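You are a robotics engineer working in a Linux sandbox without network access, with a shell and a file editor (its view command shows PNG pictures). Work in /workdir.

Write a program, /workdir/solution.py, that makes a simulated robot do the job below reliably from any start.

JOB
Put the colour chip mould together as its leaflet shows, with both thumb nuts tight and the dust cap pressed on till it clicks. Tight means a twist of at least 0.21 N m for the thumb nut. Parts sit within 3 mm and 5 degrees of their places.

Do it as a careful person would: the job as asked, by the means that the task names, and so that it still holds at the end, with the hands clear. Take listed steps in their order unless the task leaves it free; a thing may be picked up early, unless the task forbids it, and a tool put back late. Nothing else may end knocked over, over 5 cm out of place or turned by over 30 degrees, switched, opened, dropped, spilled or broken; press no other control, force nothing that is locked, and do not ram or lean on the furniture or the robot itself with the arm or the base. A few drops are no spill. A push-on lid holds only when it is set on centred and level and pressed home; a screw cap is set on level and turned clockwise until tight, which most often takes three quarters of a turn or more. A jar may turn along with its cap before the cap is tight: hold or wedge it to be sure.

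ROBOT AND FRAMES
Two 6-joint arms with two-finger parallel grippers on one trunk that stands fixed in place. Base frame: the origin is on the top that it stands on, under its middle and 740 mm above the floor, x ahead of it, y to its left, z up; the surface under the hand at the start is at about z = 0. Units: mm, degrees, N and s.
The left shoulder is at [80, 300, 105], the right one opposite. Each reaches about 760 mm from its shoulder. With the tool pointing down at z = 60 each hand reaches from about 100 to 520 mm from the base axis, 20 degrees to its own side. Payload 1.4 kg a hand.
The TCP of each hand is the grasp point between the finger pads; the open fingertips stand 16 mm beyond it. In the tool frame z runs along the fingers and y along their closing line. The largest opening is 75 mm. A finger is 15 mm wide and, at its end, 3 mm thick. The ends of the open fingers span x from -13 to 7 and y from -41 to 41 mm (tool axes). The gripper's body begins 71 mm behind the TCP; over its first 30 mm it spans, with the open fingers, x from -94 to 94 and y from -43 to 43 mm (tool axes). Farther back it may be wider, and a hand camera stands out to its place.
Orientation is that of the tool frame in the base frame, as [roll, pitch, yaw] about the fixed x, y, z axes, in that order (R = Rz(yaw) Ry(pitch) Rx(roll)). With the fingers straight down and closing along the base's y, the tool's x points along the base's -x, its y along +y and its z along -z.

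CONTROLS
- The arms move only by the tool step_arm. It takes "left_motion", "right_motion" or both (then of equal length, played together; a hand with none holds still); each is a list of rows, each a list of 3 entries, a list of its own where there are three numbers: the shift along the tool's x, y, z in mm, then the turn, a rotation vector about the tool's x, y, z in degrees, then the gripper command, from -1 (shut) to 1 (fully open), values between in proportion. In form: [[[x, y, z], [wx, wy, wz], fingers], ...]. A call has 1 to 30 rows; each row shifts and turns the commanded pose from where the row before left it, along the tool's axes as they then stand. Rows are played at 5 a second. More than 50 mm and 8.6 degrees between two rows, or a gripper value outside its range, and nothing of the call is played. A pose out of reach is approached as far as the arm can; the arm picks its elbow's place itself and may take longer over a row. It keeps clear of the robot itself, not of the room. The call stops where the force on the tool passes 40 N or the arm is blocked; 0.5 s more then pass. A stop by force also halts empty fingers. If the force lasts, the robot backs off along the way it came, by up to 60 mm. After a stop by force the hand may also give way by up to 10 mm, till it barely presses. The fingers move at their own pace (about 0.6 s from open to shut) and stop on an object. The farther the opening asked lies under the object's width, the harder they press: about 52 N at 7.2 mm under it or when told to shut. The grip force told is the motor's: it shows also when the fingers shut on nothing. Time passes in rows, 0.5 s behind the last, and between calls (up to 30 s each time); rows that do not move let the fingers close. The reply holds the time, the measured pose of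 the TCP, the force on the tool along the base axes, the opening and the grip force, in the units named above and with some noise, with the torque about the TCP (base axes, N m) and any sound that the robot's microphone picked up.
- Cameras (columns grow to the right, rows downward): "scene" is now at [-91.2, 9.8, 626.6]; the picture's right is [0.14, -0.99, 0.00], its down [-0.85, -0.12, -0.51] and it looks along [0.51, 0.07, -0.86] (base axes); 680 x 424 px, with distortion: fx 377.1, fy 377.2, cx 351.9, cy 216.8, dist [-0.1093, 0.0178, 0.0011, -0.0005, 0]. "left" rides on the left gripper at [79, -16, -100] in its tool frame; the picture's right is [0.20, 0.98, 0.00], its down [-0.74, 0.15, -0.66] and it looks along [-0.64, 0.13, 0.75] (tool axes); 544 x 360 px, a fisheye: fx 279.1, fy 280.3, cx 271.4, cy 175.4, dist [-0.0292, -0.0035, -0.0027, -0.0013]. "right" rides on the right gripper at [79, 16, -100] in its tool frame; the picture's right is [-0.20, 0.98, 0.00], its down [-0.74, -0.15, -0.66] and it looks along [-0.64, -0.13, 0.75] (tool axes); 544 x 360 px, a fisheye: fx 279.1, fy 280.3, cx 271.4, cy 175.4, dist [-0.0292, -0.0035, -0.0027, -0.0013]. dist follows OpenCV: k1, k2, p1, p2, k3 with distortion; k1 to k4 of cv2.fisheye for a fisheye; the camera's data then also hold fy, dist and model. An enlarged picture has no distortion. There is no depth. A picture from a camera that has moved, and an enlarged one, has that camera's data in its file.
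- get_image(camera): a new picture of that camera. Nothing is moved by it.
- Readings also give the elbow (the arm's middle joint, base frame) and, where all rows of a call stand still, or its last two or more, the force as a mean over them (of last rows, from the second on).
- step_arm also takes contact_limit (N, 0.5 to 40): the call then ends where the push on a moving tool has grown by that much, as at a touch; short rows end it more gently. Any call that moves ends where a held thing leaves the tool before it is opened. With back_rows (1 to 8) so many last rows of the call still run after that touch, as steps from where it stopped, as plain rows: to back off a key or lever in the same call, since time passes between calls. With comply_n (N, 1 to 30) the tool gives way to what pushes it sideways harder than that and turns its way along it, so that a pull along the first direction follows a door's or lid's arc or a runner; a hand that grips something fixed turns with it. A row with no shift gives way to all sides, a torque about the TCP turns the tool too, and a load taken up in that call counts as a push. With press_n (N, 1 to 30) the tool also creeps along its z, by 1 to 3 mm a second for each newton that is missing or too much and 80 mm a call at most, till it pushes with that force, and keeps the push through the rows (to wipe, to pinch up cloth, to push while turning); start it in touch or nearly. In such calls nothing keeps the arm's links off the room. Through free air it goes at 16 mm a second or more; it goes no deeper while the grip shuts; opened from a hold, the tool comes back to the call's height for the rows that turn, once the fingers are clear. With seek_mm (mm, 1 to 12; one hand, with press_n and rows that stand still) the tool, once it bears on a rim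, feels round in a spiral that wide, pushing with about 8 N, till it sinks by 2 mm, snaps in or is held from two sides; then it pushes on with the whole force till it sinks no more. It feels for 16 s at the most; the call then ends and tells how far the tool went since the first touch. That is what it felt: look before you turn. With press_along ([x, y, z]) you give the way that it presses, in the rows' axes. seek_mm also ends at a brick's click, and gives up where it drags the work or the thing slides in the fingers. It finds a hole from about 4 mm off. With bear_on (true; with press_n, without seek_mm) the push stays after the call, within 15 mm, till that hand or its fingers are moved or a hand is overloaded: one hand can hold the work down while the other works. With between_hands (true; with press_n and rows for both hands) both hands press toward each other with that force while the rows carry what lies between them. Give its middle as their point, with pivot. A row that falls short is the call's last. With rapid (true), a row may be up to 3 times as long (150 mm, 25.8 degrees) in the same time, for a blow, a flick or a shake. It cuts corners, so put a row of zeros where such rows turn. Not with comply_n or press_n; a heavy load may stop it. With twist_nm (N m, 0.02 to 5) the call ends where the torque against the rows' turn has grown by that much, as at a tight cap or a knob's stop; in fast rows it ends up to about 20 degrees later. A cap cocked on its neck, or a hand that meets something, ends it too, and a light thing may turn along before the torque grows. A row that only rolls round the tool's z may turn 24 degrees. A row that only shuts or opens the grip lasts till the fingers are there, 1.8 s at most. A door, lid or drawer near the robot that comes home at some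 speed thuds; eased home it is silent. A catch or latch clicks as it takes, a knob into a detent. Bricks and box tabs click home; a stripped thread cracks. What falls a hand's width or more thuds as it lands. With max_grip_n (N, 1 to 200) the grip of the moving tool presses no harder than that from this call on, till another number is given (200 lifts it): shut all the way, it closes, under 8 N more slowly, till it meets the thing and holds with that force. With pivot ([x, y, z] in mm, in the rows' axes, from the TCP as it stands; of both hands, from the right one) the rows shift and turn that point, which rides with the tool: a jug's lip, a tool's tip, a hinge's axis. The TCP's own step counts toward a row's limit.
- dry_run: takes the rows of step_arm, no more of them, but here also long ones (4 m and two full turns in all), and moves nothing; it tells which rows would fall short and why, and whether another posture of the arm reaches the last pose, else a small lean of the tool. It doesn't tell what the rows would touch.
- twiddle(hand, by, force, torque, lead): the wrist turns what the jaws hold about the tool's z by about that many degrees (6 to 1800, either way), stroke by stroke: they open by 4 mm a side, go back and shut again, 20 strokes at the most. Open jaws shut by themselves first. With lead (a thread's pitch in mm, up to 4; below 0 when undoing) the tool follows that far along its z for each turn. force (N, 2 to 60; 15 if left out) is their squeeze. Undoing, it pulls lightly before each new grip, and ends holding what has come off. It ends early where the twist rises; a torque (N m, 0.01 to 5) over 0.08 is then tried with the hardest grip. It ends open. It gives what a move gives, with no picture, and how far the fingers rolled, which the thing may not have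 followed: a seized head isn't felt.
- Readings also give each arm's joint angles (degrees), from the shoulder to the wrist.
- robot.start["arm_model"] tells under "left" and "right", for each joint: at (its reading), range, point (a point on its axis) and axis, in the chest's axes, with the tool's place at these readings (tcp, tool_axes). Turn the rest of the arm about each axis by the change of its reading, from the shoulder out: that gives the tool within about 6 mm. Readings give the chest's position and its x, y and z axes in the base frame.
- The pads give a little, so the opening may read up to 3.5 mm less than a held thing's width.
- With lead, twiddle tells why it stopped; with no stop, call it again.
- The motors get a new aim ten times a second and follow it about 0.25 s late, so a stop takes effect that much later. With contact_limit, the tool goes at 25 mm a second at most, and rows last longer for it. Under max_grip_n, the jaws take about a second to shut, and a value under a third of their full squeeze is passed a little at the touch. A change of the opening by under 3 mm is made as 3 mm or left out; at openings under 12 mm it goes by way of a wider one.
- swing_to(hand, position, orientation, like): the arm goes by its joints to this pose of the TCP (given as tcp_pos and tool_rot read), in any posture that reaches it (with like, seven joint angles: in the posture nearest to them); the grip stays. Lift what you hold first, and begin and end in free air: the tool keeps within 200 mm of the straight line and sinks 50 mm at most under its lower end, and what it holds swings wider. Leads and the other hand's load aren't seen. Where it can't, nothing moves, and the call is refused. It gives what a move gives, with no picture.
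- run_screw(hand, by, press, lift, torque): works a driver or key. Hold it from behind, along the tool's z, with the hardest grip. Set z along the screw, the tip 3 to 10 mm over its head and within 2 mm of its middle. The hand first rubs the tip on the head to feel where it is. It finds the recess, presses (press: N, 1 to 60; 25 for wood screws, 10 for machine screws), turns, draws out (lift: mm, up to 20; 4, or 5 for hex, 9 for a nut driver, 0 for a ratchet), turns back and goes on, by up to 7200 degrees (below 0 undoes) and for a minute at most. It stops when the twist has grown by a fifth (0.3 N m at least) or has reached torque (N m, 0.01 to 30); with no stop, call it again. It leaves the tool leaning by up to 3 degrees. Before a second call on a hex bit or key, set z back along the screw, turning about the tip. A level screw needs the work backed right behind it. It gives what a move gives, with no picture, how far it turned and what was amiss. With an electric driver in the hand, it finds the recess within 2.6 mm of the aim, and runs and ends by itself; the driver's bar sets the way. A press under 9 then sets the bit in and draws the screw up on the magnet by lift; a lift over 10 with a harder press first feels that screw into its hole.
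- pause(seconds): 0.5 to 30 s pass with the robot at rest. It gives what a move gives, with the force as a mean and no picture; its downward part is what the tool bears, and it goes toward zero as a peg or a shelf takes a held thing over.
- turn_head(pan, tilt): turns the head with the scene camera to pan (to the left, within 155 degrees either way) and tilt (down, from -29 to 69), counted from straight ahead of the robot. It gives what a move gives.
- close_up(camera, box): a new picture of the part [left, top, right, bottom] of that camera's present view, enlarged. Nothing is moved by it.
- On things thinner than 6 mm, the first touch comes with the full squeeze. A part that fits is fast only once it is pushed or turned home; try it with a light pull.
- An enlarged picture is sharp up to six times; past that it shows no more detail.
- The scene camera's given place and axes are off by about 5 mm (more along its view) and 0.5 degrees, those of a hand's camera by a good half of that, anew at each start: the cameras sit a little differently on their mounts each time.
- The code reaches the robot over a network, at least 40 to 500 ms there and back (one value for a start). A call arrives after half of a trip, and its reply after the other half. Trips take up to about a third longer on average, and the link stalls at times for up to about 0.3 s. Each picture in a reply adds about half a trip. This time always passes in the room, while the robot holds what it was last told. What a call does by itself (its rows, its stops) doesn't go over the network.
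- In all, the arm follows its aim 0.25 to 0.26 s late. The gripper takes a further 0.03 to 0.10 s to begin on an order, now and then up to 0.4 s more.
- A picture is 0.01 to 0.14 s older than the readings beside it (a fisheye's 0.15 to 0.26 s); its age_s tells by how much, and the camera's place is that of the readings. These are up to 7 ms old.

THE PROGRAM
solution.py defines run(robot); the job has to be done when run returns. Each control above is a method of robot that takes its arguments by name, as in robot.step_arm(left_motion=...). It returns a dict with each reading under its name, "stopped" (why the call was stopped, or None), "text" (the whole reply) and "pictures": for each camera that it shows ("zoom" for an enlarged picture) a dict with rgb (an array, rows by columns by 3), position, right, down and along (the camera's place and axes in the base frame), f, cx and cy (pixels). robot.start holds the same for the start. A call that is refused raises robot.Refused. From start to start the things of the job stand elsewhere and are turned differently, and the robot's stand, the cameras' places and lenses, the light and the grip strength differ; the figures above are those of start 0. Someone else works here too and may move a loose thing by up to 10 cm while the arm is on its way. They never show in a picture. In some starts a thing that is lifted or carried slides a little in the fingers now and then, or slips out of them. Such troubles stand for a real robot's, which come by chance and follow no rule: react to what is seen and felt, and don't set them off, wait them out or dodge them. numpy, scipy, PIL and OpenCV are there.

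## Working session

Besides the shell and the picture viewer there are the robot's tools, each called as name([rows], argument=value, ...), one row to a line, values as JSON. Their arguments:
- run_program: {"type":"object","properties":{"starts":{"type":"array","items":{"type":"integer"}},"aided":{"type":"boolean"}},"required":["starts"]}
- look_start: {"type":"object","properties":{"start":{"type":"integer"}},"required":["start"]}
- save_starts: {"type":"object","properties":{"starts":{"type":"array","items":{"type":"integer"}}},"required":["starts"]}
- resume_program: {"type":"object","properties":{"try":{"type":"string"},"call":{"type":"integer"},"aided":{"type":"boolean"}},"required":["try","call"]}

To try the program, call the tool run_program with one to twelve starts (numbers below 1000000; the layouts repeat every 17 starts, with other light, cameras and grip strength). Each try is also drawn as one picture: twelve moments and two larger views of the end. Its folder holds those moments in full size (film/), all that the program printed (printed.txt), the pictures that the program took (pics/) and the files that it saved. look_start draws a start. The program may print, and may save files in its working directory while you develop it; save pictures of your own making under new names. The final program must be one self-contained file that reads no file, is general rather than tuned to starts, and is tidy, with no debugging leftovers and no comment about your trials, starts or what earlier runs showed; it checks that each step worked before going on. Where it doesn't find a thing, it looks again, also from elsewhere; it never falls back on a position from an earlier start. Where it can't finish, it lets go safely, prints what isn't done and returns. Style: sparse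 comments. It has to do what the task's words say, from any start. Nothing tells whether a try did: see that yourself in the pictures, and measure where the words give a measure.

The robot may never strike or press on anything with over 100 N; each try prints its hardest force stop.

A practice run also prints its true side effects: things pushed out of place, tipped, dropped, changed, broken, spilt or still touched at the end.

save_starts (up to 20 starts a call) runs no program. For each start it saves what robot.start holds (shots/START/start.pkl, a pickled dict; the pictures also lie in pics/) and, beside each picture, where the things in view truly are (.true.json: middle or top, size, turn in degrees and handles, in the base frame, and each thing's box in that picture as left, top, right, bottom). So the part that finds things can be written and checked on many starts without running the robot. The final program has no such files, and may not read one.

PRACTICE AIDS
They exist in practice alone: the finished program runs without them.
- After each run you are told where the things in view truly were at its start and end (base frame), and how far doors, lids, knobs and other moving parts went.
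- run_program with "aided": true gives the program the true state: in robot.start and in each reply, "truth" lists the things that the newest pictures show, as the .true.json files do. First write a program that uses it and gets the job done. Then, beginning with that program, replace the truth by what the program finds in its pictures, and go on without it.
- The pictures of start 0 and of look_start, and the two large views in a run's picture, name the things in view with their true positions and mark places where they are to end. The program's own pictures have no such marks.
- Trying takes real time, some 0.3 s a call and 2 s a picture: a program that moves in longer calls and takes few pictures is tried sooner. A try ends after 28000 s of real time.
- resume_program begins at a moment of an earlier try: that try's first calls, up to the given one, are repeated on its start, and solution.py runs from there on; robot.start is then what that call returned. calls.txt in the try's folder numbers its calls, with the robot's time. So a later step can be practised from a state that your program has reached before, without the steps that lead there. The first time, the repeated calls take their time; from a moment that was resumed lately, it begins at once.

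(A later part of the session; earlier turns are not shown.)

```bash
cd /workdir && ls && wc -l src/*.py && cat build.sh && cat src/h_znuts.py
```

```text
__pycache__
an4.py
build.sh
cal.pkl
cal.py
dev.py
dims.py
e1.py
e2.py
e3.py
e4.py
e5.py
e6.py
e7.py
ed.py
errfit.py
exp1.py
exp2.py
exp3.py
exp4.py
fing.py
fits.pkl
kin.py
lg.sh
mkstate.py
mont.py
mounts.pkl
pics
rect.py
runs
shots
show.py
solution.py
src
src_030
src_035
start0
t.py
t1.py
t10.py
t11.py
t12.py
t13.py
t14.py
t15.py
t16.py
t17.py
t18.py
t19.py
t2.py
t20.py
t21.py
t22.py
t3.py
t4.py
t5.py
t6.py
t7.py
t8.py
t9.py
tscan.py
tsurvey.py
v
z_debug.py
z_exp.py
z_state.py
z_truth.py
   212 src/a_geom.py
   169 src/b_parts.py
   284 src/c_vision.py
   134 src/d_belief.py
   215 src/e_arm.py
   181 src/f_plan.py
   277 src/g_look.py
   321 src/h_job.py
   100 src/h_znuts.py
   230 src/i_job.py
  2123 total
#!/bin/bash
# usage: build.sh [extra dev files]
cd /workdir; cat src/*.py "$@" > solution.py; python3 -m py_compile solution.py


class Nut:
    """A thumb nut on its stud, and the arm's hold on it."""
    PITCH = 1.25
    TRAVEL = 2120   # degrees from the stud's end to just short of the plate

    def __init__(self, hands, seat):
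        self.hands, self.seat, self.part, self.turned = hands, seat, seat.part, 0.0
        self.arm = self.facing = self.span = None

    def tool(self, roll):
        return pose(apply(self.part.T, (0, 0, 12)), self.facing[:3, :3]) @ spin(z=roll)

    def look(self):
        """Checks that the nut has come down as far as it was turned."""
        view = self.arm.look(self.hands.outline(self.part, 40))
        self.hands.sight_mould(view)
        for doubt in (0.2, 3):
            self.part.loosen((0.2, 0.2, doubt), 0)
            if self.hands.observe(self.part, view, 0.5):
                seen = (self.seat.local - self.part.local)[2, 3] / self.PITCH * 360
                self.turned = seen if abs(seen - self.turned) > 400 else self.turned
                return
        raise Lost(self.part)

    def work(self, tight):
        """Winds the nut down, and tightens it if asked to."""
        self.arm, self.facing, self.span = self.hands.face_axis(self.part.T @ shift(z=12), 100)
        self.arm.grip(39)
        self.hands.travel(self.arm, self.tool(-self.span) @ shift(z=-30))
        self.look()
        self.arm.go(self.tool(-self.span) @ shift(z=-14), 1.5)
        self.wind()
        if tight:
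            self.tighten()
        self.arm.grip(39)
        self.arm.trace([self.arm.T @ shift(z=-35)], 10)
        self.look()
        if self.turned < self.TRAVEL - 500:
            raise Failed('a thumb nut is not down')

    @property
    def roll(self):
        return twist_to(self.facing, self.arm.T)[5]

    def swing_to(self, roll, **options):
        rolls = np.linspace(self.roll, roll, int(abs(roll - self.roll) / 7.5) + 2)[1:]
        self.arm.trace([self.tool(a) for a in rolls], **options)

    def note(self, by):
        self.turned += by
        self.part.local = shift(z=-self.PITCH * by / 360) @ self.part.local

    def seize(self, squeeze):
        arm = self.arm
        if self.roll > 5 - self.span:
            arm.grip(39)
            self.swing_to(-self.span)
            self.look()
        arm.lag = arm.lag * (0, 0, 1)
        arm.go(self.tool(-self.span), 1.5, 3)
        arm.grip(0, squeeze)
        if abs(arm.opening - 26.5) > 2.5:
            raise Failed('a thumb nut is not in the fingers')

    def wind(self):
        for _ in range(3 * self.TRAVEL // (2 * self.span)):
            if self.turned > self.TRAVEL - 10:
                return
            self.seize(25)
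            start = self.roll
            try:
                self.swing_to(min(self.span, start + max(0, self.TRAVEL - self.turned)), twist_nm=0.25)
            except Failed:
                if self.turned + self.roll - start > self.TRAVEL - 400:
                    return
            finally:
                self.note(self.roll - start)
        raise Failed('a thumb nut does not run down')

    def tighten(self):
        """Turns in small steps till the twist is well over what is asked, or nearly so and the fingers slip."""
        arm, most, beyond = self.arm, 0.0, 0.0
        for _ in range(6):
            self.seize(200)
            start = roll = self.roll
            twist = 0.0
            try:
                while roll < self.span - 12 and most < 0.42 and beyond < 40:
                    step = np.clip((0.45 - twist) / 0.036, 3, 12)
                    roll, beyond = roll + step, beyond + step * (most > 0.33)
                    arm.trace([self.tool(roll)], still=2)
                    twist = arm.reply[arm.name + '_ft_torque'][2]
                    most = max(most, twist)
            finally:
                self.note(self.roll - start)
            if most >= 0.42 or beyond >= 40:
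                return
        raise Failed('a thumb nut does not get tight')
```

```bash
cd /workdir && cat src/i_job.py
```

```text
# ---------------------------------------------------------------- the job

class Job(Hands):
    def __init__(self, robot):
        super().__init__(robot)
        ends = np.eye(4), spin(z=180)
        self.base = base = Seat(BOLSTER, None, np.eye(4), 0)
        inserts = [Seat(INSERT, base, end @ shift(28.5, 0, 1), 12, 3.5) for end in ends]
        plate = Seat(PLATE, base, shift(z=21), 32.3)
        bush = Seat(BUSH, plate, shift(z=10.2), 13.8)
        self.seats = [Seat(RUNNER, base, shift(z=1), 12), *inserts,
                      *(Seat(CORE_PIN, insert, shift(9.3, 11, 12), 14) for insert in inserts),
                      *(Seat(GUIDE_PIN, base, end @ shift(58, -16, 9), 12) for end in ends), plate,
                      *(Seat(NUT, base, end @ shift(80, 0, 44.4), 10.9, travel=7.5) for end in ends), bush,
                      Seat(RING, bush, shift(z=2.3), 20.2), Seat(CAP, bush, shift(z=18.8), 6.2, travel=1.8)]
        self.reviewed = self.clicked = False
        self.nuts, self.turns, self.unseen = {}, 0, {}

    def overview(self):
        """Parks the arms and turns the head to the board."""
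        self.use(None)
        return self.head.face(self.board.T[:3, 3])

    def survey(self):
        del self.things[1:]
        self.board = self.bolster = None
        view = View(self.head.lens, self.head)
        for y in (0, 400, -400, None):
            if self.locate_board(view):
                break
            if y is None:
                raise Failed('the kit board is not in sight')
            view = self.head.face((300, y))
        view = self.overview()
        self.locate_board(view)
        self.observe(self.board, view, 0.45)
        self.observe(self.add(LEAFLET, self.board.T @ shift(182, 0, 2), (8, 25, 0), (0, 0, 3)), view, 0.45)
        self.locate_cloths(view)
        tiles = self.find_bolster()
        self.scan(PLATE, tiles)
        self.scan_closely(PARTS[1:], tiles)
        self.base.part = self.bolster

    def find_bolster(self):
        for pan in (0, 120, -120):
            self.overview()
            self.head.face(self.board.T[:3, 3] + (0, pan, 0))
            tiles = self.tiles()
            if self.locate_bolster(tiles):
                return tiles
        raise Failed('the bolster is not in sight')

    def find(self, kind):
        """Looks for a loose part with the head, then with the hands, first where no camera has seen the table."""
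        view = self.overview()
        self.scan_closely([kind], self.tiles())
        points, odds = self.hideouts(kind)
        odds[self.shown(view, points, 12)] *= 0.15
        unseen = self.unseen[kind] = self.unseen.get(kind, np.ones(len(points))) ** 0.8
        near = np.exp(-(norm(points[:, None] - points, axis=2) / 70) ** 2)
        for yaw in (0, 50, -50) * 8:
            if self.loose(kind):
                return
            best = (near @ (odds * unseen)).argmax()
            unseen *= 1 - 0.6 * near[best]
            if arm := self.peer_any(points[best], yaw):
                view = arm.look(points[best] + corners([-120, -120, 0], [120, 120, 30]))
                for strict in (True, False):
                    self.scan(kind, [view], strict, 0.6 if strict else 0.68)
                unseen[self.shown(view, points, 40)] *= 0.1
        if not self.loose(kind):
            self.misled[kind].clear()
            del self.unseen[kind]
            raise Failed(f'no {kind.name} is in sight')

    def forget(self, thing):
        super().forget(thing)
        for seat in self.seats:
            if seat.part is thing:
                seat.part = None
                self.turns = 0 if seat.kind is NUT else self.turns

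    def free_hands(self):
        for arm in self.arms:
            if arm.load:
                self.put_back(arm)
            elif arm not in self.parked:
                arm.grip(min(75, arm.opening + 10))
                arm.trace([drawn_back(arm.T, np.clip(130 - arm.T[2, 3], 0, 50))], 10)

    def recover(self, trouble):
        """Frees the hands after a mishap and finds what has gone astray."""
        if self.attempt:
            self.planner.spurned.append(self.attempt)
            self.attempt = None
        self.free_hands()
        if isinstance(trouble, Lost) and trouble.part is self.bolster:
            self.find_bolster()
        elif isinstance(trouble, Lost) and trouble.part in self.things:
            trouble.part.misses += isinstance(trouble, Missed)
            if not isinstance(trouble, Missed) or trouble.part.misses > 2:
                self.forget(trouble.part)

    def install(self, kind, seats):
        """Brings a part of this kind one move nearer to one of the seats."""
        if not self.loose(kind):
            self.find(kind)
        for part in self.loose(kind):
            for seat in seats:
                if seat.has(part, 9, 15) and any(self.confirm(view, part, seat) for view in self.views_of(part)):
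                    return
        moves = {part: self.plan(part, seats) for part in self.loose(kind)}
        part = min(moves, key=lambda part: getattr(moves[part], 'cost', np.inf))
        move = self.approach(part, seats, moves[part])
        self.take(part, move)
        self.unseen.pop(kind, None)
        if move.seat is None:
            return self.put_down(move)
        arm, seat = move.arm, seats[move.seat]
        arm.snapped = False
        self.insert(move, seat)
        self.release(arm, move.opening[1], seat.T[:3, 2])
        self.clicked = kind is CAP and arm.snapped
        self.confirm(arm.look(self.outline(part, 30)), part, seat)

    def review(self):
        """Checks that all parts set so far are still in their seats."""
        doubtful = [seat for seat in self.seats if seat.part]
        for view in self.views_of(self.bolster):
            self.sight_mould(view)
            for seat in doubtful:
                seat.part.loosen(0.3, 0.3)
            doubtful = [seat for seat in doubtful if not (self.observe(seat.part, view, 0.5) and seat.has(seat.part, 3, 5))]
            if not doubtful:
                break
        for seat in doubtful:
            if seat.part:
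                self.forget(seat.part)
        self.reviewed = True

    def screw_down(self, seats):
        """Winds both nuts nearly home before either is tightened, so that the plate stays level."""
        seat = seats[self.turns % 2]
        if seat.part not in self.nuts:
            self.nuts[seat.part] = Nut(self, seat)
        self.nuts[seat.part].work(tight=self.turns > 0)
        self.turns += 1

    def press(self, cap):
        """Presses the cap with the shut fingers, harder and harder, till it snaps on."""
        arm, facing, _ = self.face_axis(cap.T @ shift(z=24), 0)

        def at(depth):
            return pose(apply(cap.T, (0, 0, 8 - depth)), facing[:3, :3]) @ pose(-PAD)

        def look():
            view = arm.look(self.outline(cap, 45))
            self.sight_mould(view)
            cap.loosen((0.5, 0.5, 1), 0.5)
            if not self.observe(cap, view):
                raise Lost(cap)

        arm.grip(0, 200)
        self.travel(arm, at(-30))
        look()
        arm.go(at(-10), 1.5)
        arm.go(at(-2), 0.7)
        arm.snapped, rest = False, arm.reply[arm.name + '_contact_force'][2]
        for depth in range(8, 100, 6):
            arm.trace([at(depth)], 3, still=2)
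            if arm.snapped or arm.reply[arm.name + '_contact_force'][2] > min(35, rest + 31):
                break
        self.clicked = arm.snapped
        arm.trace([at(-30)], 8)
        look()

    def next_step(self):
        """What is to be done next, in the leaflet's order, and the way to do it."""
        nuts = [seat for seat in self.seats if seat.kind is NUT]
        if not self.base.part:
            return 'finding the kit', self.survey
        for arm in self.arms:
            if arm not in self.calibrated:
                return f'learning the errors of the {arm.name} arm', lambda: self.calibrate(arm)
        for seat in self.seats:
            if seat.kind is BUSH and self.turns < 4:
                return f'turning the thumb nuts, round {self.turns + 1}', lambda: self.screw_down(nuts)
            if seat.kind is PLATE and not self.reviewed:
                return 'checking the parts under the top plate', self.review
            if not seat.part:
                seats = [other for other in self.seats if other.kind is seat.kind and not other.part]
                return f'setting in the {seat.kind.name}', lambda: self.install(seat.kind, seats)
        if not self.clicked:
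            return 'pressing the dust cap on', lambda: self.press(self.seats[-1].part)

    def build(self):
        tries, trouble = Counter(), None
        while step := self.next_step():
            name, action = step
            tries[name] += 1
            if tries[name] > 40:
                raise Failed(f'{name} and all after it ({trouble})')
            try:
                if trouble:
                    trouble = self.recover(trouble)
                else:
                    action()
                    self.attempt = None
            except Exception as failure:
                trouble = failure

    def withdraw(self):
        self.free_hands()
        self.use(None)


def run(robot):
    job = Job(robot)
    try:
        job.build()
        print('The mould is together, its nuts are tight and the cap has clicked.')
    except Failed as trouble:
        print('Not done:', trouble)
    for _ in range(3):
        try:
            return job.withdraw()
        except Exception as trouble:
            print('The hands are not parked:', trouble)
```

```bash
cd /workdir && cat src/h_job.py
```

```text
# ---------------------------------------------------------------- handling

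class Seat:
    """A place for a part on what fills another seat.

    The part enters depth mm above it, from aside mm along its x, and may later go travel mm farther down.
    """

    def __init__(self, kind, under, local, depth, aside=0.0, travel=0.0):
        self.kind, self.under, self.local = kind, under, local
        self.depth, self.aside, self.travel = depth, aside, travel
        self.part = None

    @property
    def host(self):
        return self.under.part

    @property
    def T(self):
        return self.host.T @ self.local

    def nearest(self, part):
        """The pose in this seat that is nearest to the part's."""
        sunk = np.clip(-apply(inv(self.T), part.T[:3, 3])[2], 0, self.travel)
        return min(self.T @ shift(z=-sunk) @ self.kind.alike, key=lambda T: norm(twist_to(T, part.T)[3:]))

    def has(self, part, mm, degrees):
        T = self.nearest(part)
        return norm((T - part.T)[:3, 3]) < mm and self.kind.turn_between(T, part.T) < degrees


class Hands(Lookout):
    """Takes parts and sets them into their seats."""

    def __init__(self, robot):
        super().__init__(robot)
        self.planner = Planner(self.arms, self.room)
        self.parked, self.calibrated, self.attempt = set(), set(), None

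    def travel(self, arm, goal, least_lift=0):
        self.parked.discard(arm)
        for leg in self.planner.path(arm, goal, least_lift):
            arm.reach(leg, 45)

    def park(self, arm):
        if arm not in self.parked:
            aside = np.clip((self.board.T[1, 3] if self.board else 0) + 200 * arm.side, -300, 300)
            heading = spin(z=np.degrees(np.arcsin(aside / 330)))
            self.travel(arm, shift(60, 300 * arm.side) @ heading @ shift(330, 0, 190) @ spin(y=160), 8)
            self.parked.add(arm)

    def use(self, arm):
        """Parks all arms but this one."""
        for other in self.arms:
            if other is not arm:
                self.park(other)

    def peer(self, arm, point, yaw=0, lean=0, roll=0):
        """Brings the arm's camera over the point, lower and steeper if need be; tells whether it could."""
        heading = np.degrees(np.arctan2(*(point - arm.chain.point[0])[1::-1]))
        for (slant, drop), outward in product(((25, 0), (17, Planner.HOVER)), (0, 10, 20, 30, 40, -15, -30)):
            R = spin(z=heading) @ spin(y=-outward) @ spin(z=yaw) @ spin(y=180 + lean) @ spin(x=roll)
            T = pose(point - apply(R, arm.seat[:3, 3] + (230 - drop + outward) * turn([0, -slant, 0])[:, 2])) @ R
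            T = raised(T, max(0, 105 - drop - apply(T, arm.shape.points)[:, 2].min()))
            under = raised(T, -drop)
            if (np.isfinite(self.planner.rough_costs(arm, under[None], 0))
                    and self.planner.clearance(arm.shape, T, 30) > 20):
                self.use(arm)
                if self.planner.allowed(arm, under):
                    self.travel(arm, T)
                    return True
        return False

    def peer_any(self, point, yaw=0, lean=0):
        """The arm whose camera has been brought over the point, if any."""
        arms = sorted(self.arms, key=lambda arm: norm(point - arm.chain.point[0]) + 150 * (arm in self.parked))
        return next((arm for arm in arms if self.peer(arm, point, yaw, lean)), None)

    def calibrate(self, arm):
        """Learns the errors of the arm and its camera from the fingers and the bolster."""
        fingers = Thing(self.belief, FINGERS, arm.T, np.zeros((6, 6)))
        fingers.put(arm.T, np.zeros((6, 6)), arm)
        seen = []
        for *attitude, opening in ((0, 0, 0, 70), (60, 15, -8, 40), (10, -22, 8, 15), (-60, 5, 8, 55)):
            arm.grip(opening)
            if self.peer(arm, self.bolster.T[:3, 3], *attitude):
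                view = arm.look(np.r_[self.outline(self.bolster), apply(arm.T, [(0, 0, -25)])])
                fingers.shape = arm.shape
                self.observe(fingers, view, 0.65)
                seen.append(self.observe(self.bolster, view))
        if seen and not any(seen):
            raise Lost(self.bolster)
        self.calibrated.add(arm)

    def rests(self, part):
        """Poses on free spots of the board to put the part down in; from the tipped ones it falls onto a face."""
        kind = part.kind
        faces, upright = kind.faces[:1], (part.T @ kind.alike)[:, 2, 2].max()
        if upright < 0.995:
            stubby = kind.half[2] < 1.35 * kind.half[0]
            tips = ((0, 15), (0, -15), (15, 0), (-15, 0))[:stubby * (1 if kind.turned else 4)]
            faces = kind.faces + [spin(*tip) for tip in tips] + [spin(y=97.5)] * int(kind.turned and upright < -0.7)
        poses = [spin(z=yaw) @ face for face in faces
                 for yaw in range(0, 1 if kind.turned and face[2, 2] ** 2 > 0.99 else 360, 30)]
        return [shift(x, y, BOARD_TOP - kind.bottom(T)) @ T for x, y in self.free_spots(part) for T in poses]

    def plan(self, part, seats, thorough=True):
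        """The next move for a part; if the robot refuses poses, one arm may be in the other's way."""
        move = self.planner.plan(part, [seat.T for seat in seats], self.rests(part))
        if self.planner.refusals and len(self.parked) < 2 and (thorough or not move):
            self.use(None)
            return self.plan(part, seats)
        return move

    def approach(self, part, seats, move):
        """Looks at the part from close by and settles on a way to grip it."""
        for yaw in (0, 60, -60, 0, 0):
            if move:
                arm = move.arm
                self.attempt = arm, part.T @ move.take
                self.use(arm)
                self.travel(arm, drawn_back(part.T @ move.take, Planner.HOVER))
                arm.grip(min(75, move.width + 25))
            elif not (arm := self.peer_any(part.T[:3, 3], yaw)):
                continue
            self.inspect(arm, part)
            move = self.plan(part, seats, thorough=False)
            if move and move.arm is arm:
                off = twist_to(arm.T, drawn_back(part.T @ move.take, Planner.HOVER))
                if norm(off[:3]) < 28 and norm(off[3:]) < 25:
                    self.attempt = arm, part.T @ move.take
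                    return move
        raise Lost(part)

    def take(self, part, move):
        arm = move.arm

        def at(height):
            return drawn_back(part.T @ move.take, height)

        arm.grip(move.opening[0])
        arm.go(at(Planner.HOVER - 10), 3)
        arm.go(at(apply(part.T, part.shape.points)[:, 2].max() - apply(at(0), PAD)[2] + 7), 1.5)
        part.loosen((1, 1, 0), (0, 0, 1))
        if not self.observe(part, arm.look(self.outline(part, 4)), 0.44):
            raise Missed(part)
        arm.go(at(4), 1.0)
        arm.go(at(0), 0.8)
        arm.grip(0, part.kind.squeeze)
        if abs(arm.opening - move.width + 1.5) > 3.5:
            arm.grip(move.opening[0])
            raise Missed(part)
        held, closing = inv(arm.T) @ part.T, move.take[:3, 1]
        held = pose(held[:3, 3] * (1, 0, 1), swing(held[:3, :3] @ closing, (0, 1, 0)) @ held[:3, :3])
        part.put(arm.T @ held, spread(held, (1.2, 0.3, 1.2), (0.7, 2, 0.7)), arm)
        arm.load, arm.origin = part, arm.T
        arm.go(drawn_back(arm.T, Planner.HOVER), 3, step=12)
        self.check_load(arm, arm.look(self.outline(part, 6)))

    def check_load(self, arm, view):
        """Finds how the part now lies in the fingers."""
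        part = arm.load
        for slid in (1, 4, 10):
            self.belief.fade(part.own, 1, slid ** 2 * spread(part.local, (1, 0.1, 1), (0.15, 2.5, 0.15)))
            if arm.opening > 3 and self.observe(part, view, 0.5):
                return
        raise Failed(f'the {part.kind.name} is not seen in the hand')

    def tool_for(self, goal, move):
        """The tool's pose that brings its load to the goal."""
        part = move.arm.load
        T = goal @ move.leave @ inv(move.take)
        if part.kind.turned:
            R = (goal @ move.leave @ part.local)[:3, :3]
            T = pose(T[:3, 3], swing(R[:, 2], T[:3, 2]) @ R)
        return T @ inv(part.local)

    def release(self, arm, opening, up=UP):
        part, arm.load, arm.lag = arm.load, None, np.zeros(3)
        part.put(part.T, spread(part.T, 2, 3))
        arm.trace([raised(arm.T, -1)])
        arm.grip(opening)
        arm.trace([pose(up * (Planner.HOVER + 5)) @ arm.T], 8)

    def lower(self, arm, T, spare):
        """Lowers the load toward the tool's pose T till it bears on something."""
        arm.go(raised(T, spare), 1.5)
        for height in np.linspace(spare, -4, int(spare / 6) + 2)[1:]:
            arm.trace([raised(T, height)], 2.5)
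            if arm.T[2, 3] - T[2, 3] > height + 5:
                break

    def put_down(self, move):
        arm = move.arm
        self.attempt = arm, move.goal @ move.leave
        self.travel(arm, raised(self.tool_for(move.goal, move), Planner.HOVER - 15))
        self.check_load(arm, arm.look(self.outline(arm.load, 6)))
        self.lower(arm, self.tool_for(move.goal, move), 5)
        self.release(arm, move.opening[1])

    def put_back(self, arm):
        """Returns the load to where it was taken; forgets it if it has left the fingers."""
        part = arm.load
        arm.grip(0)
        if arm.opening < 3:
            arm.load = None
            self.forget(part)
            return
        arm.trace([raised(arm.T, 30)], 8)
        self.travel(arm, raised(arm.origin, Planner.HOVER))
        self.lower(arm, arm.origin, 20)
        self.release(arm, arm.opening + 10)

    def sight_mould(self, view, host=None):
        """Learns from the view where the mould stands, and a host part on it."""
        for shifted, least in ((0.5, 0.5), (4, 0.5), (12, 0.4)):
            self.bolster.loosen((shifted, shifted, 0), (0, 0, shifted / 2))
            if any([self.observe(thing, view, least) for thing in self.mould()[::-1] if thing.kind in (PLATE, BOLSTER)]):
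                return host and host.kind not in (PLATE, BOLSTER) and self.observe(host, view)
        raise Lost(self.bolster)

    def stir(self, arm, T, radius, rock):
        """Circles round T to let the load find its way in, and rocks it in case it has wedged."""
        hold, kind = pose(arm.load.T[:3, 3]), arm.load.kind
        twist = 0 if kind.turned else 50 * radius / kind.radius ** 1.2
        rock *= min(1, 25 / kind.radius)
        a = np.linspace(0, 4 * np.pi, 17)
        size = np.abs(np.sin(a / 4)) ** 0.5
        arm.trace([shift(*(radius * k * np.array([np.cos(b), np.sin(b)]))) @ hold
                   @ spin(*(k * np.array([rock * np.cos(b), rock * np.sin(b), twist * np.sin(1.5 * b)])))
                   @ inv(hold) @ T for b, k in zip(a, size)])

    def height(self, arm, seat):
        return apply(inv(seat.T), arm.load.T[:3, 3])[2]

    def push_in(self, arm, seat, at):
        """Lowers the load step by step; the soft arm presses with about 0.7 N for each mm that it lags."""
        height, stuck = self.height(arm, seat), 0
        while height > (2.3 if stuck else 1.0):
            inside = height < seat.depth - 3
            if stuck > (3 if inside else 1):
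                return False
            if stuck and inside:
                self.stir(arm, at(height - 1 - 5 * stuck), 2, 2.5)
            elif stuck:
                self.stir(arm, at(height - 4.5), 3.5, 0)
            else:
                arm.trace([at(max(height - (12 if inside else 8), -5))], 3)
            height, before = self.height(arm, seat), height
            stuck = 0 if height < before - 1.5 else stuck + 1
        return True

    def insert(self, move, seat):
        arm, part, depth = move.arm, move.arm.load, seat.depth

        def at(height, aside=0.0):
            return self.tool_for(seat.T @ shift(aside, 0, height), move) @ shift(*offset)

        def sight(points):
            view = arm.look(np.r_[points, self.outline(part, 3)])
            self.check_load(arm, view)
            self.sight_mould(view, seat.host)

        top = apply(self.bolster.T, self.bolster.shape.points)[:, 2].max()
        peek, offset = shift(y=45 * arm.side * (part.kind is PLATE)), (0, 0)
        self.attempt = arm, move.goal @ move.leave
        self.travel(arm, at(max(depth + 25, top + 8 - part.kind.bottom(seat.T)), seat.aside) @ peek)
        sight(self.outline(self.bolster))
        for offset in ((0, 0), (1.6, 0), (-1.6, 0), (0, 0), (0, 1.3), (0, -1.3), (3, 0), (-3, 0)):
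            if arm.chain.slack(arm.joints(at(0))) < 1 or self.planner.clearance(arm.shape, at(0), 1, [part]) < -1:
                raise Failed(f'the {part.kind.name} has slid too far in the fingers')
            arm.go(at(depth + 7 + 4 * seat.aside, seat.aside) @ peek, 1.2, step=8)
            sight(apply(seat.T, corners(-part.kind.half - 15, part.kind.half + 15)))
            if seat.aside or part.kind is PLATE:
                arm.go(at(depth + 6, seat.aside), 1.2, 2, step=6)
            for height in (4, 2.5):
                arm.go(at(depth + height, -0.1 * seat.aside), 0.5, 2)
            if self.push_in(arm, seat, at):
                return
            arm.trace([at(depth + 8)], 5)
        raise Failed(f'the {part.kind.name} does not go in')

    def confirm(self, view, part, seat):
        """Looks whether the part sits in the seat, and notes what it finds."""
        self.sight_mould(view, seat.host)
        T = seat.nearest(part)
        part.put(T, spread(T, (0.8, 0.8, 1.5), 1.2), seat.host)
        if self.observe(part, view) and seat.has(part, 2.8, 4.5):
            T = seat.nearest(part)
            T = moved(T, twist_to(T, part.T) * (0.6, 0.6, 0, 0, 0, 0.6))
            part.put(T, spread(T, (0.4, 0.4, 0.2), (0.2, 0.2, 0.5)), seat.host)
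            seat.part = part
        else:
            part.put(part.T, spread(part.T, 3, 5))
        return seat.part

    def views_of(self, thing):
        """Yields pictures of the thing from several sides."""
        for yaw, lean in ((0, 10), (70, 0), (-70, 0)):
            if arm := self.peer_any(thing.T[:3, 3], yaw, lean):
                yield arm.look(self.outline(thing, max(0, 50 - thing.kind.radius)))

    def face_axis(self, T, span):
        """The arm that best points down the z axis of T, its pose there, and how far it can roll either way."""
        options = []
        for arm in self.arms:
            tools = np.array([T @ spin(y=180) @ spin(z=a) for a in range(0, 360, 10)])
            costs = self.planner.rough_costs(arm, tools, -100) + [self.planner.own_cost(arm, T) / 2 for T in tools]
            for i in np.argsort(np.abs(arm.joints(tools)[:, 5]))[:19]:
                for n in range(span // 50, span // 10 + 1):
                    worst = costs[np.arange(i - n, i + n + 1) % 36].max()
                    options.append((worst - 2 * n + (arm in self.parked), arm, tools[i], 10 * n))
        for cost, arm, tool, span in sorted(options, key=lambda option: option[0])[:150]:
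            rolls = [tool @ spin(z=a) for a in np.linspace(-span, span, span // 10 + 1)]
            if np.isfinite(cost):
                self.use(arm)
                if self.planner.allowed(arm, *rolls):
                    return arm, tool, span
        raise Failed('no hand reaches the mould from above')
```

```bash
cd /workdir && cat src/e_arm.py && cat z_debug.py
```

```text
# ---------------------------------------------------------------- the arms

class Chain:
    """Kinematics of one arm, from the robot's own model of it."""

    def __init__(self, model, chest):
        real = norm(model['axis'], axis=1) > 0.5
        self.at, self.range, self.point, self.axis = (np.array(model[key], float)[real]
                                                      for key in ('at', 'range', 'point', 'axis'))
        self.point, self.axis = self.point + chest, unit(self.axis)
        self.home = pose(np.add(model['tcp'], chest),
                         Rotation.from_matrix(np.transpose(model['tool_axes'])).as_matrix())
        wrist = self.point[5] + self.axis[5] * ((self.point[4] - self.point[5]) @ self.axis[5])
        self.wrist = apply(inv(self.home), wrist)
        self.links = norm(np.diff([*self.point[1:4], wrist], axis=0), axis=1)
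        self.offset = norm((self.point[1] - self.point[0])[:2])
        at = self.angles(self.home)
        self.sign = np.sign(np.diag([self.angles(self.tool(self.at + d)) - at for d in np.eye(6)]))
        self.zero = self.at - self.sign * at
        self.range[2, 0] = self.zero[2] + 22

    def frames(self, q):
        """The tool's pose, a point on each joint and each joint's axis."""
        T, points, axes = np.eye(4), [], []
        for point, axis, by in zip(self.point, self.axis, q - self.at):
            points.append(apply(T, point))
            axes.append(T[:3, :3] @ axis)
            R = turn(axis * by)
            T = T @ pose(point - R @ point, R)
        return T @ self.home, np.array(points), np.array(axes)

    def tool(self, q):
        return self.frames(q)[0]

    def angles(self, T):
        upper, fore, hand = self.links
        x, z = T[..., :3, 0], T[..., :3, 2]
        W = T[..., :3, 3] + T[..., :3, :3] @ self.wrist - (*self.point[0, :2], self.point[1, 2])
        out = unit(W * (1, 1, 0))
        pitch = np.arctan2((z * out).sum(-1), z[..., 2]) % (2 * np.pi)
        r = (W * out).sum(-1) - self.offset - hand * np.sin(pitch)
        h = W[..., 2] - hand * np.cos(pitch)
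        c = (r * r + h * h - upper ** 2 - fore ** 2) / (2 * upper * fore)
        elbow = np.where(c < 1, np.arccos(np.clip(c, -1, 1)), 1 - c)
        shoulder = np.arctan2(r, h) - np.arctan2(fore * np.sin(elbow), upper + fore * np.cos(elbow))
        ahead = out * np.cos(pitch)[..., None] - UP * np.sin(pitch)[..., None]
        return np.degrees(np.stack([
            np.arctan2(W[..., 1], W[..., 0]), shoulder, elbow, pitch - shoulder - elbow,
            np.arcsin(np.clip((z * np.cross(UP, out)).sum(-1), -1, 1)),
            np.arctan2((np.cross(ahead, x) * z).sum(-1), (ahead * x).sum(-1))], -1))

    def joints(self, T):
        return self.zero + self.sign * self.angles(T)

    def slack(self, q):
        return np.minimum(q - self.range[:, 0], self.range[:, 1] - q).min(-1)

    def burden(self, q):
        """Rough torque of the arm's own weight on each joint, N m."""
        T, points, axes = self.frames(q)
        middles = np.array([points[1:3].mean(0), points[2:4].mean(0), points[4], apply(T, (-35, 0, -110))])
        weights = np.array([13, 10, 7, 9]) * (np.arange(6)[:, None] <= (1, 2, 4, 5))
        levers = (weights[:, :, None] * (middles - points[:, None])).sum(1) / 1000
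        return (np.cross(levers, -UP) * axes).sum(1)


class Arm:
    """An arm with its camera. T is where the tool truly is; read and aim are in the motors' terms."""
    PLAY = 0.15

    def __init__(self, robot, name, belief):
        self.robot, self.name, self.belief = robot, name, belief
        self.side = 1 if name == 'left' else -1
        self.chain = Chain(robot.start['arm_model'][name], robot.start['chest position'])
        self.offsets = belief.add(np.zeros(6), 1.5)
        self.play = belief.add(np.zeros(6), self.PLAY)
        self.give = belief.add([0, 0.03, 0, 0.7, 0.6, 0.6], [0, 0.08, 0.12, 0.4, 0.4, 0.8])
        self.base = belief.add(np.zeros(6), [9, 3, 3, 0.5, 0.7, 0.1])
        self.slots = [*self.offsets, *self.play, *self.give, *self.base]
        self.mount = belief.add(np.zeros(6), [3, 3, 3, 0.35, 0.35, 0.35])
        self.lens_slots = [*self.slots, *self.mount]
        self.q = self.load = self.origin = None
        self.snapped = False
        self.note(robot.start)
        self.aim, self.lag, self.fingers = self.read, np.zeros(3), 1.0
        self.lens = robot.start['pictures'][name]
        self.seat = inv(self.read) @ camera_pose(self.lens)

    def note(self, reply):
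        position, rot, self.opening = (reply[f'{self.name}_{key}'] for key in ('tcp_pos', 'tool_rot', 'opening'))
        self.reply = reply
        self.snapped |= any(word in str(reply.get('heard')) for word in ('snap', 'click'))
        self.stand(pose(position, Rotation.from_euler('xyz', rot, degrees=True).as_matrix()))

    def stand(self, read):
        before = self.q
        self.read, self.q = read, self.chain.joints(read)
        self.torques = self.chain.burden(self.q)
        self.rest = inv(self.chain.tool(self.q)) @ self.read
        if before is not None:
            keep = np.exp(-np.abs(self.q - before) / 8)
            self.belief.fade(self.play, keep, np.diag(self.PLAY ** 2 * (1 - keep ** 2)))

    def footing(self, x):
        foot = pose(self.chain.point[0])
        return moved(foot, x[self.base]) @ inv(foot)

    def bend(self, x, torques):
        return x[self.offsets] + x[self.play] + x[self.give] * torques

    def pose(self, x):
        return self.footing(x) @ self.chain.tool(self.q + self.bend(x, self.torques)) @ self.rest

    @property
    def T(self):
        return self.pose(self.belief.x)

    @property
    def shape(self):
        return hand_shape(round(self.opening), self.side)

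    def bodies(self):
        """Corners of convex bodies that hold the links and the hand."""
        joints, ball = self.chain.frames(self.q)[1], corners([-42] * 3, [42] * 3)
        return ([np.r_[a + ball, b + ball] for a, b in zip(joints[1:4], joints[2:5])]
                + [apply(self.T, solid.points) for solid in self.shape.solids])

    def eye(self, x, lens=None):
        return moved(self.pose(x) @ self.seat, x[self.mount])

    def joints(self, T):
        """About the joint readings at which the tool truly stands at T; takes arrays of poses too."""
        x = self.belief.x
        return self.chain.joints(inv(self.footing(x)) @ T) - x[self.offsets]

    def tool(self, q):
        x = self.belief.x
        return self.footing(x) @ self.chain.tool(q + x[self.offsets])

    def reading(self, T):
        """What the motors read when the tool truly stands at T."""
        x = self.belief.x
        bare = inv(self.footing(x)) @ T
        q = self.chain.joints(bare)
        rest = inv(self.chain.tool(q)) @ bare
        return self.chain.tool(q - self.bend(x, self.chain.burden(q - x[self.offsets]))) @ rest

    def can(self, legs, *poses):
        """Whether the robot finds these legs, and then these poses, in reach and clear of itself."""
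        way = sum(legs, [])[::-1]
        aims = [self.aim, *map(self.reading, [*way[::len(way) // (30 - len(poses)) + 1][::-1], *poses])]
        rows = [[*twist_to(a, b).reshape(2, 3).tolist(), self.fingers] for a, b in zip(aims, aims[1:])]
        return 'short' not in self.robot.dry_run(**{self.name + '_motion': rows})['text']

    def play_rows(self, rows, **options):
        self.note(self.robot.step_arm(**{self.name + '_motion': rows}, **options))

    def follow(self, aims, step=25.0, still=1, **options):
        """Plays rows through these aims; raises Failed if the arm is stopped."""
        rows, marks, at = [], [], self.aim
        for aim in aims:
            way, start = twist_to(at, aim), at
            n = int(max(norm(way[:3]) / step, norm(way[3:]) / 8)) + 1
            for i in range(1, n + 1):
                to = moved(start, way * i / n)
                rows.append([*twist_to(at, to).reshape(2, 3).tolist(), self.fingers])
                marks.append(at := to)
        rows += [[[0, 0, 0], [0, 0, 0], self.fingers]] * still
        marks += [at] * still
        for i in range(0, len(rows), 30):
            self.play_rows(rows[i:i + 30], **options)
            if self.reply['stopped']:
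                self.aim, self.lag = self.read, np.zeros(3)
                raise Failed(f'the {self.name} arm was stopped: {self.reply["stopped"]}')
            self.aim = marks[i:i + 30][-1]

    def trace(self, poses, step=25.0, still=1, **options):
        self.follow([pose(self.lag) @ self.reading(T) for T in poses], step, still, **options)

    def reach(self, poses, step):
        """Goes through the poses in free air and checks that the tool has come along."""
        for _ in range(2):
            self.trace(poses, step)
            off = twist_to(self.aim, self.read)
            if norm(off[:3]) < 20 and norm(off[3:]) < 4:
                return
            self.aim, self.lag, poses = self.read, np.zeros(3), poses[-1:]
            if norm(off[:3]) > 70 or norm(off[3:]) > 20:
                break
        raise Failed(f'the {self.name} arm does not get to its goal')

    def go(self, T, within=1.0, tries=4, step=15.0):
        """Goes straight to T and makes up for sag and friction."""
        for _ in range(tries):
            self.reach([T], step)
            miss = self.reading(T)[:3, 3] - self.read[:3, 3]
            if norm(miss * (1, 1, 0.4)) < within:
                break
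            self.lag = self.lag + 0.7 * miss

    def grip(self, opening, squeeze=None):
        self.fingers = float(np.clip(opening / 37.5 - 1, -1, 1))
        self.play_rows([[[0, 0, 0], [0, 0, 0], self.fingers]] * 2, **({'max_grip_n': squeeze} if squeeze else {}))

    def look(self, points):
        """An enlarged picture that holds these points, as far as the camera sees them."""
        size = np.array(self.lens['rgb'].shape[1::-1])
        uv = np.clip(to_pixels(self.lens, apply(inv(self.eye(self.belief.x)), points)), 0, size)
        half = np.clip(np.ptp(uv, axis=0).max() / 2 + 12, 46, 165)
        middle = np.clip((uv.min(0) + uv.max(0)) / 2, half, size - half)
        reply = self.robot.close_up(camera=self.name, box=[int(v) for v in (*(middle - half), *(middle + half))])
        self.stand(camera_pose(reply['pictures']['zoom']) @ inv(self.seat))
        return View(reply['pictures']['zoom'], self)


# ---- dev only: logging
import time as _time, pickle as _pickle
_N=[0];_LOG=open('log.txt','w');_T0=_time.time()
np.set_printoptions(suppress=True,linewidth=200,precision=1)
def _p(*a): print('%5.0f'%(_time.time()-_T0),*a,file=_LOG,flush=True)
def _save(view,items,label):
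    im=np.clip(view.rgb,0,255).astype(np.uint8)
    for shape,T,col in items:
        rows=view.outline(shape,T)
        if len(rows):
            for u,v in view.pixels(apply(T,rows[:,:3])): im[int(round(v)),int(round(u))]=col
    im=np.ascontiguousarray(im[:,:,::-1]);_N[0]+=1
    cv2.putText(im,'%d %s'%(_N[0],label),(4,18),0,.6,(0,255,255),1);cv2.imwrite('o%03d.jpg'%_N[0],im,[1,92]);return _N[0]
def _wrap(cls,name,after=None,before=None):
    f=getattr(cls,name)
    def g(self,*a,**k):
        if before: before(self,*a,**k)
        r=f(self,*a,**k)
        if after: after(r,self,*a,**k)
        return r
    setattr(cls,name,g)
_TR=[[]]
def _tr(kind,T):
    c=[t for t in _TR[0] if 'centre' in t and kind.name in t['name']]
    if not c: return ''
    t=min(c,key=lambda t:norm(T[:3,3]-t['centre']));return 'TRUE %s t%s y%s'%(np.array(t['centre']).astype(int),t.get('tilt'),t.get('yaw'))
def _match(fit,self,thing,view):
    T=thing.T;d=twist_to(T,fit.T);R=T[:3,:3]
    n=_save(view,[(thing.shape,T,(255,0,0)),(thing.shape,fit.T,(0,255,0))],'%s %.2f'%(thing.kind.name,fit.score))
    _p('  o%d %s score %.2f seen %.0f sur %.0f d'%(n,thing.kind.name,fit.score,fit.seen,fit.surprise),R@d[:3],R@d[3:],'at',fit.T[:3,3],_tr(thing.kind,fit.T))
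_wrap(Belief,'match',_match)
_polish=polish
def polish(kind,shape,hits,view,favourite=None,fully=True):
    flips=fully
    fit=_polish(kind,shape,hits,view,favourite,flips)
    if isinstance(view.camera,Arm) and flips and (favourite is not None or fit.score>.6):
        n=_save(view,[(shape,fit.T,(0,255,0))],'polish %s %.2f'%(kind.name,fit.score))
        _p('  o%d polish %s %.2f'%(n,kind.name,fit.score),fit.T[:3,3],'axis',fit.T[:3,2]*10,_tr(kind,fit.T))
    return fit
def _plan(m,self,part,*a):
    if m is None: return _p('plan NONE',part.kind.name,part.T[:3,3],part.T[:3,2]*10)
    T=part.T@m.take;G=m.goal@m.leave
    _p('plan',part.kind.name,m.arm.name,'cost %.1f'%m.cost,'from',T[:3,3],'z',T[:3,2]*10,'to',G[:3,3],'z',G[:3,2]*10,'seat',m.seat,m.opening)
_wrap(Planner,'plan',_plan)
_wrap(Arm,'grip',lambda r,s,o,*a:_p('  grip',s.name,o,'->',s.opening,s.reply[s.name+'_grasp_force']))
def _go(r,s,T,*a,**k): _p('  go',T[:3,3],'miss',s.T[:3,3]-T[:3,3],turn_of(s.T[:3,:3]@T[:3,:3].T),'lag',s.lag)
_wrap(Arm,'go',_go)
_wrap(Hands,'height',lambda r,s,arm,seat:_p('  height %.1f'%r,'off',apply(inv(seat.T),arm.load.T[:3,3])[:2],'F',arm.reply[arm.name+'_contact_force']))
_wrap(Hands,'stir',before=lambda s,arm,T,r,k:_p('  stir',r))
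_wrap(Hands,'check_load',lambda r,s,arm,v:_p('  held',arm.load.local[:3,3],'axis',arm.load.local[:3,2]*57.3))
def _inst(r,s,view,part,seat): _p('INSTALLED' if seat.part else 'NOT SEATED',part.kind.name,twist_to(seat.T,part.T),'clock',view.camera.reply['clock'],'call',_CALLS[0])
_wrap(Hands,'confirm',_inst)
import traceback as _tb
_wrap(Job,'recover',before=lambda s,t:_p('TROUBLE',t,'call',_CALLS[0],'in',[f.name for f in _tb.extract_tb(t.__traceback__) if f.name not in('g','<lambda>','build')],*([] if isinstance(t,Failed) else ['BUG',''.join(_tb.format_exception(t))])))
_CALLS=[0]
class _Count:
    def __init__(s,r): s._r=r
    def __getattr__(s,n):
        f=getattr(s._r,n)
        if n in('start','Refused'): return f
        def g(*a,**k):
            _CALLS[0]+=1;r=f(*a,**k)
            if r.get('pictures'): _TR[0]=r.get('truth') or []
            return r
        return g
_run=run
_STATE=None
class _P(_pickle.Pickler):
    def persistent_id(s,o):
        if isinstance(o,_Count): return 'robot'
        if isinstance(o,(type,Kind)):
            return next((k for k,v in globals().items() if v is o and k[0]!='_'),None)
        if isinstance(o,Shape):
            return next((k+'.shape' for k,v in globals().items() if isinstance(v,Kind) and v.shape is o),None)
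def _dump(job,tag):
    job.calls=_CALLS[0]
    for c in (job.head,*job.arms):
        c.lens=dict(c.lens);c.lens['rgb']=np.zeros(c.lens['rgb'].shape,np.uint8)
    for a in job.arms: a.reply={k:v for k,v in a.reply.items() if k not in('pictures','truth')}
    with open('state_%d.pkl'%_CALLS[0],'wb') as f: _P(f).dump(job)
    _p('STATE',tag,_CALLS[0])
def run(robot):
    robot=_Count(robot)
    if _STATE is None: return _run(robot)
    import io,zlib,base64
    class U(_pickle.Unpickler):
        def persistent_load(s,k): return robot if k=='robot' else eval(k)
    job=U(io.BytesIO(zlib.decompress(base64.b64decode(_STATE)))).load();_CALLS[0]=job.calls
    if isinstance(job.misled,list):
        job.misled=defaultdict(list)
        for t in job.belief.things: t.sighted,t.misses=False,0
    job.__dict__.setdefault('unseen',{})
    try: _resumed(job)
    except Failed as t: print('Not done:',t)
def _resumed(job): job.build();job.withdraw()
_LAST=[None]
def _step(r,s):
    key=(r and r[0],sum(bool(x.part) for x in s.seats))
    if key!=_LAST[0] and s.base.part and not any(a.load for a in s.arms): _LAST[0]=key;_dump(s,r and r[0])
_wrap(Job,'next_step',_step)
_wrap(Nut,'look',lambda r,s:_p('  nut turned %.0f z %.2f'%(s.turned,s.part.local[2,3])))
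_wrap(Nut,'tighten',lambda r,s:_p('TIGHT',s.arm.name,s.span,'turned %.0f'%s.turned,_TW[-14:]))
_TW=[]
_wrap(Arm,'note',lambda r,s,reply:_TW.append(reply[s.name+'_ft_torque'][2]))
_wrap(Job,'press',lambda r,s,cap:_p('PRESS',s.clicked,cap.local[:3,3]))
_wrap(Job,'review',lambda r,s:_p('REVIEW',[bool(x.part) for x in s.seats[:7]]))
_wrap(Job,'withdraw',before=lambda s:_p('END',s.next_step() and s.next_step()[0],'cpu %.0f'%_time.process_time(),'clock',s.arms[0].reply['clock'],'calls',_CALLS[0]))
_TROUBLES=[0]
def _cap(s,t):
    _TROUBLES[0]+=1
    if _TROUBLES[0]>_MAXT: _p('END too many troubles','cpu %.0f'%_time.process_time());raise SystemExit('too many troubles')
_MAXT=16
_wrap(Job,'recover',before=_cap)
def _note(r,s,reply):
    for line in reply.get('text','').split('\n'):
        if 'heard' in line: _p('  SOUND',line,reply[s.name+'_contact_force'])
    if reply.get('stopped'): _p('  STOPPED',reply['stopped'])
_wrap(Arm,'note',_note)
_wrap(Hands,'calibrate',lambda r,s,arm:_p('CAL',arm.name,s.belief.x[arm.lens_slots]))
def _truthcheck(r,s):
    th=[t for t in s.robot.get_image(camera='scene').get('truth',[]) if 'centre' in t]
    tb=[t for t in th if 'bolster' in t['name']]
    out='SURVEY missing %s'%[k.name for k in PARTS if s.missing(k)]
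    if tb:
        off=s.bolster.T[:3,3]-(np.array(tb[0]['centre'])-(0,0,12));out+=' off %s'%off
        for p in s.loose(*PARTS):
            d=min([norm(p.T[:3,3]-off-t['centre']) for t in th if t['name']==p.kind.name]+[999])
            if d>15: out+=' FALSE %s %s'%(p.kind.name,p.T[:3,3])
    _p(out)
_wrap(Job,'survey',_truthcheck)
def _scanned(r,s,kind,views,*a,**k):
    if views and isinstance(views[0].camera,Head): _p('scan',kind.name,len(views),[p.T[:3,3].round().tolist() for p in s.loose(kind)])
_wrap(Lookout,'scan',_scanned)
```

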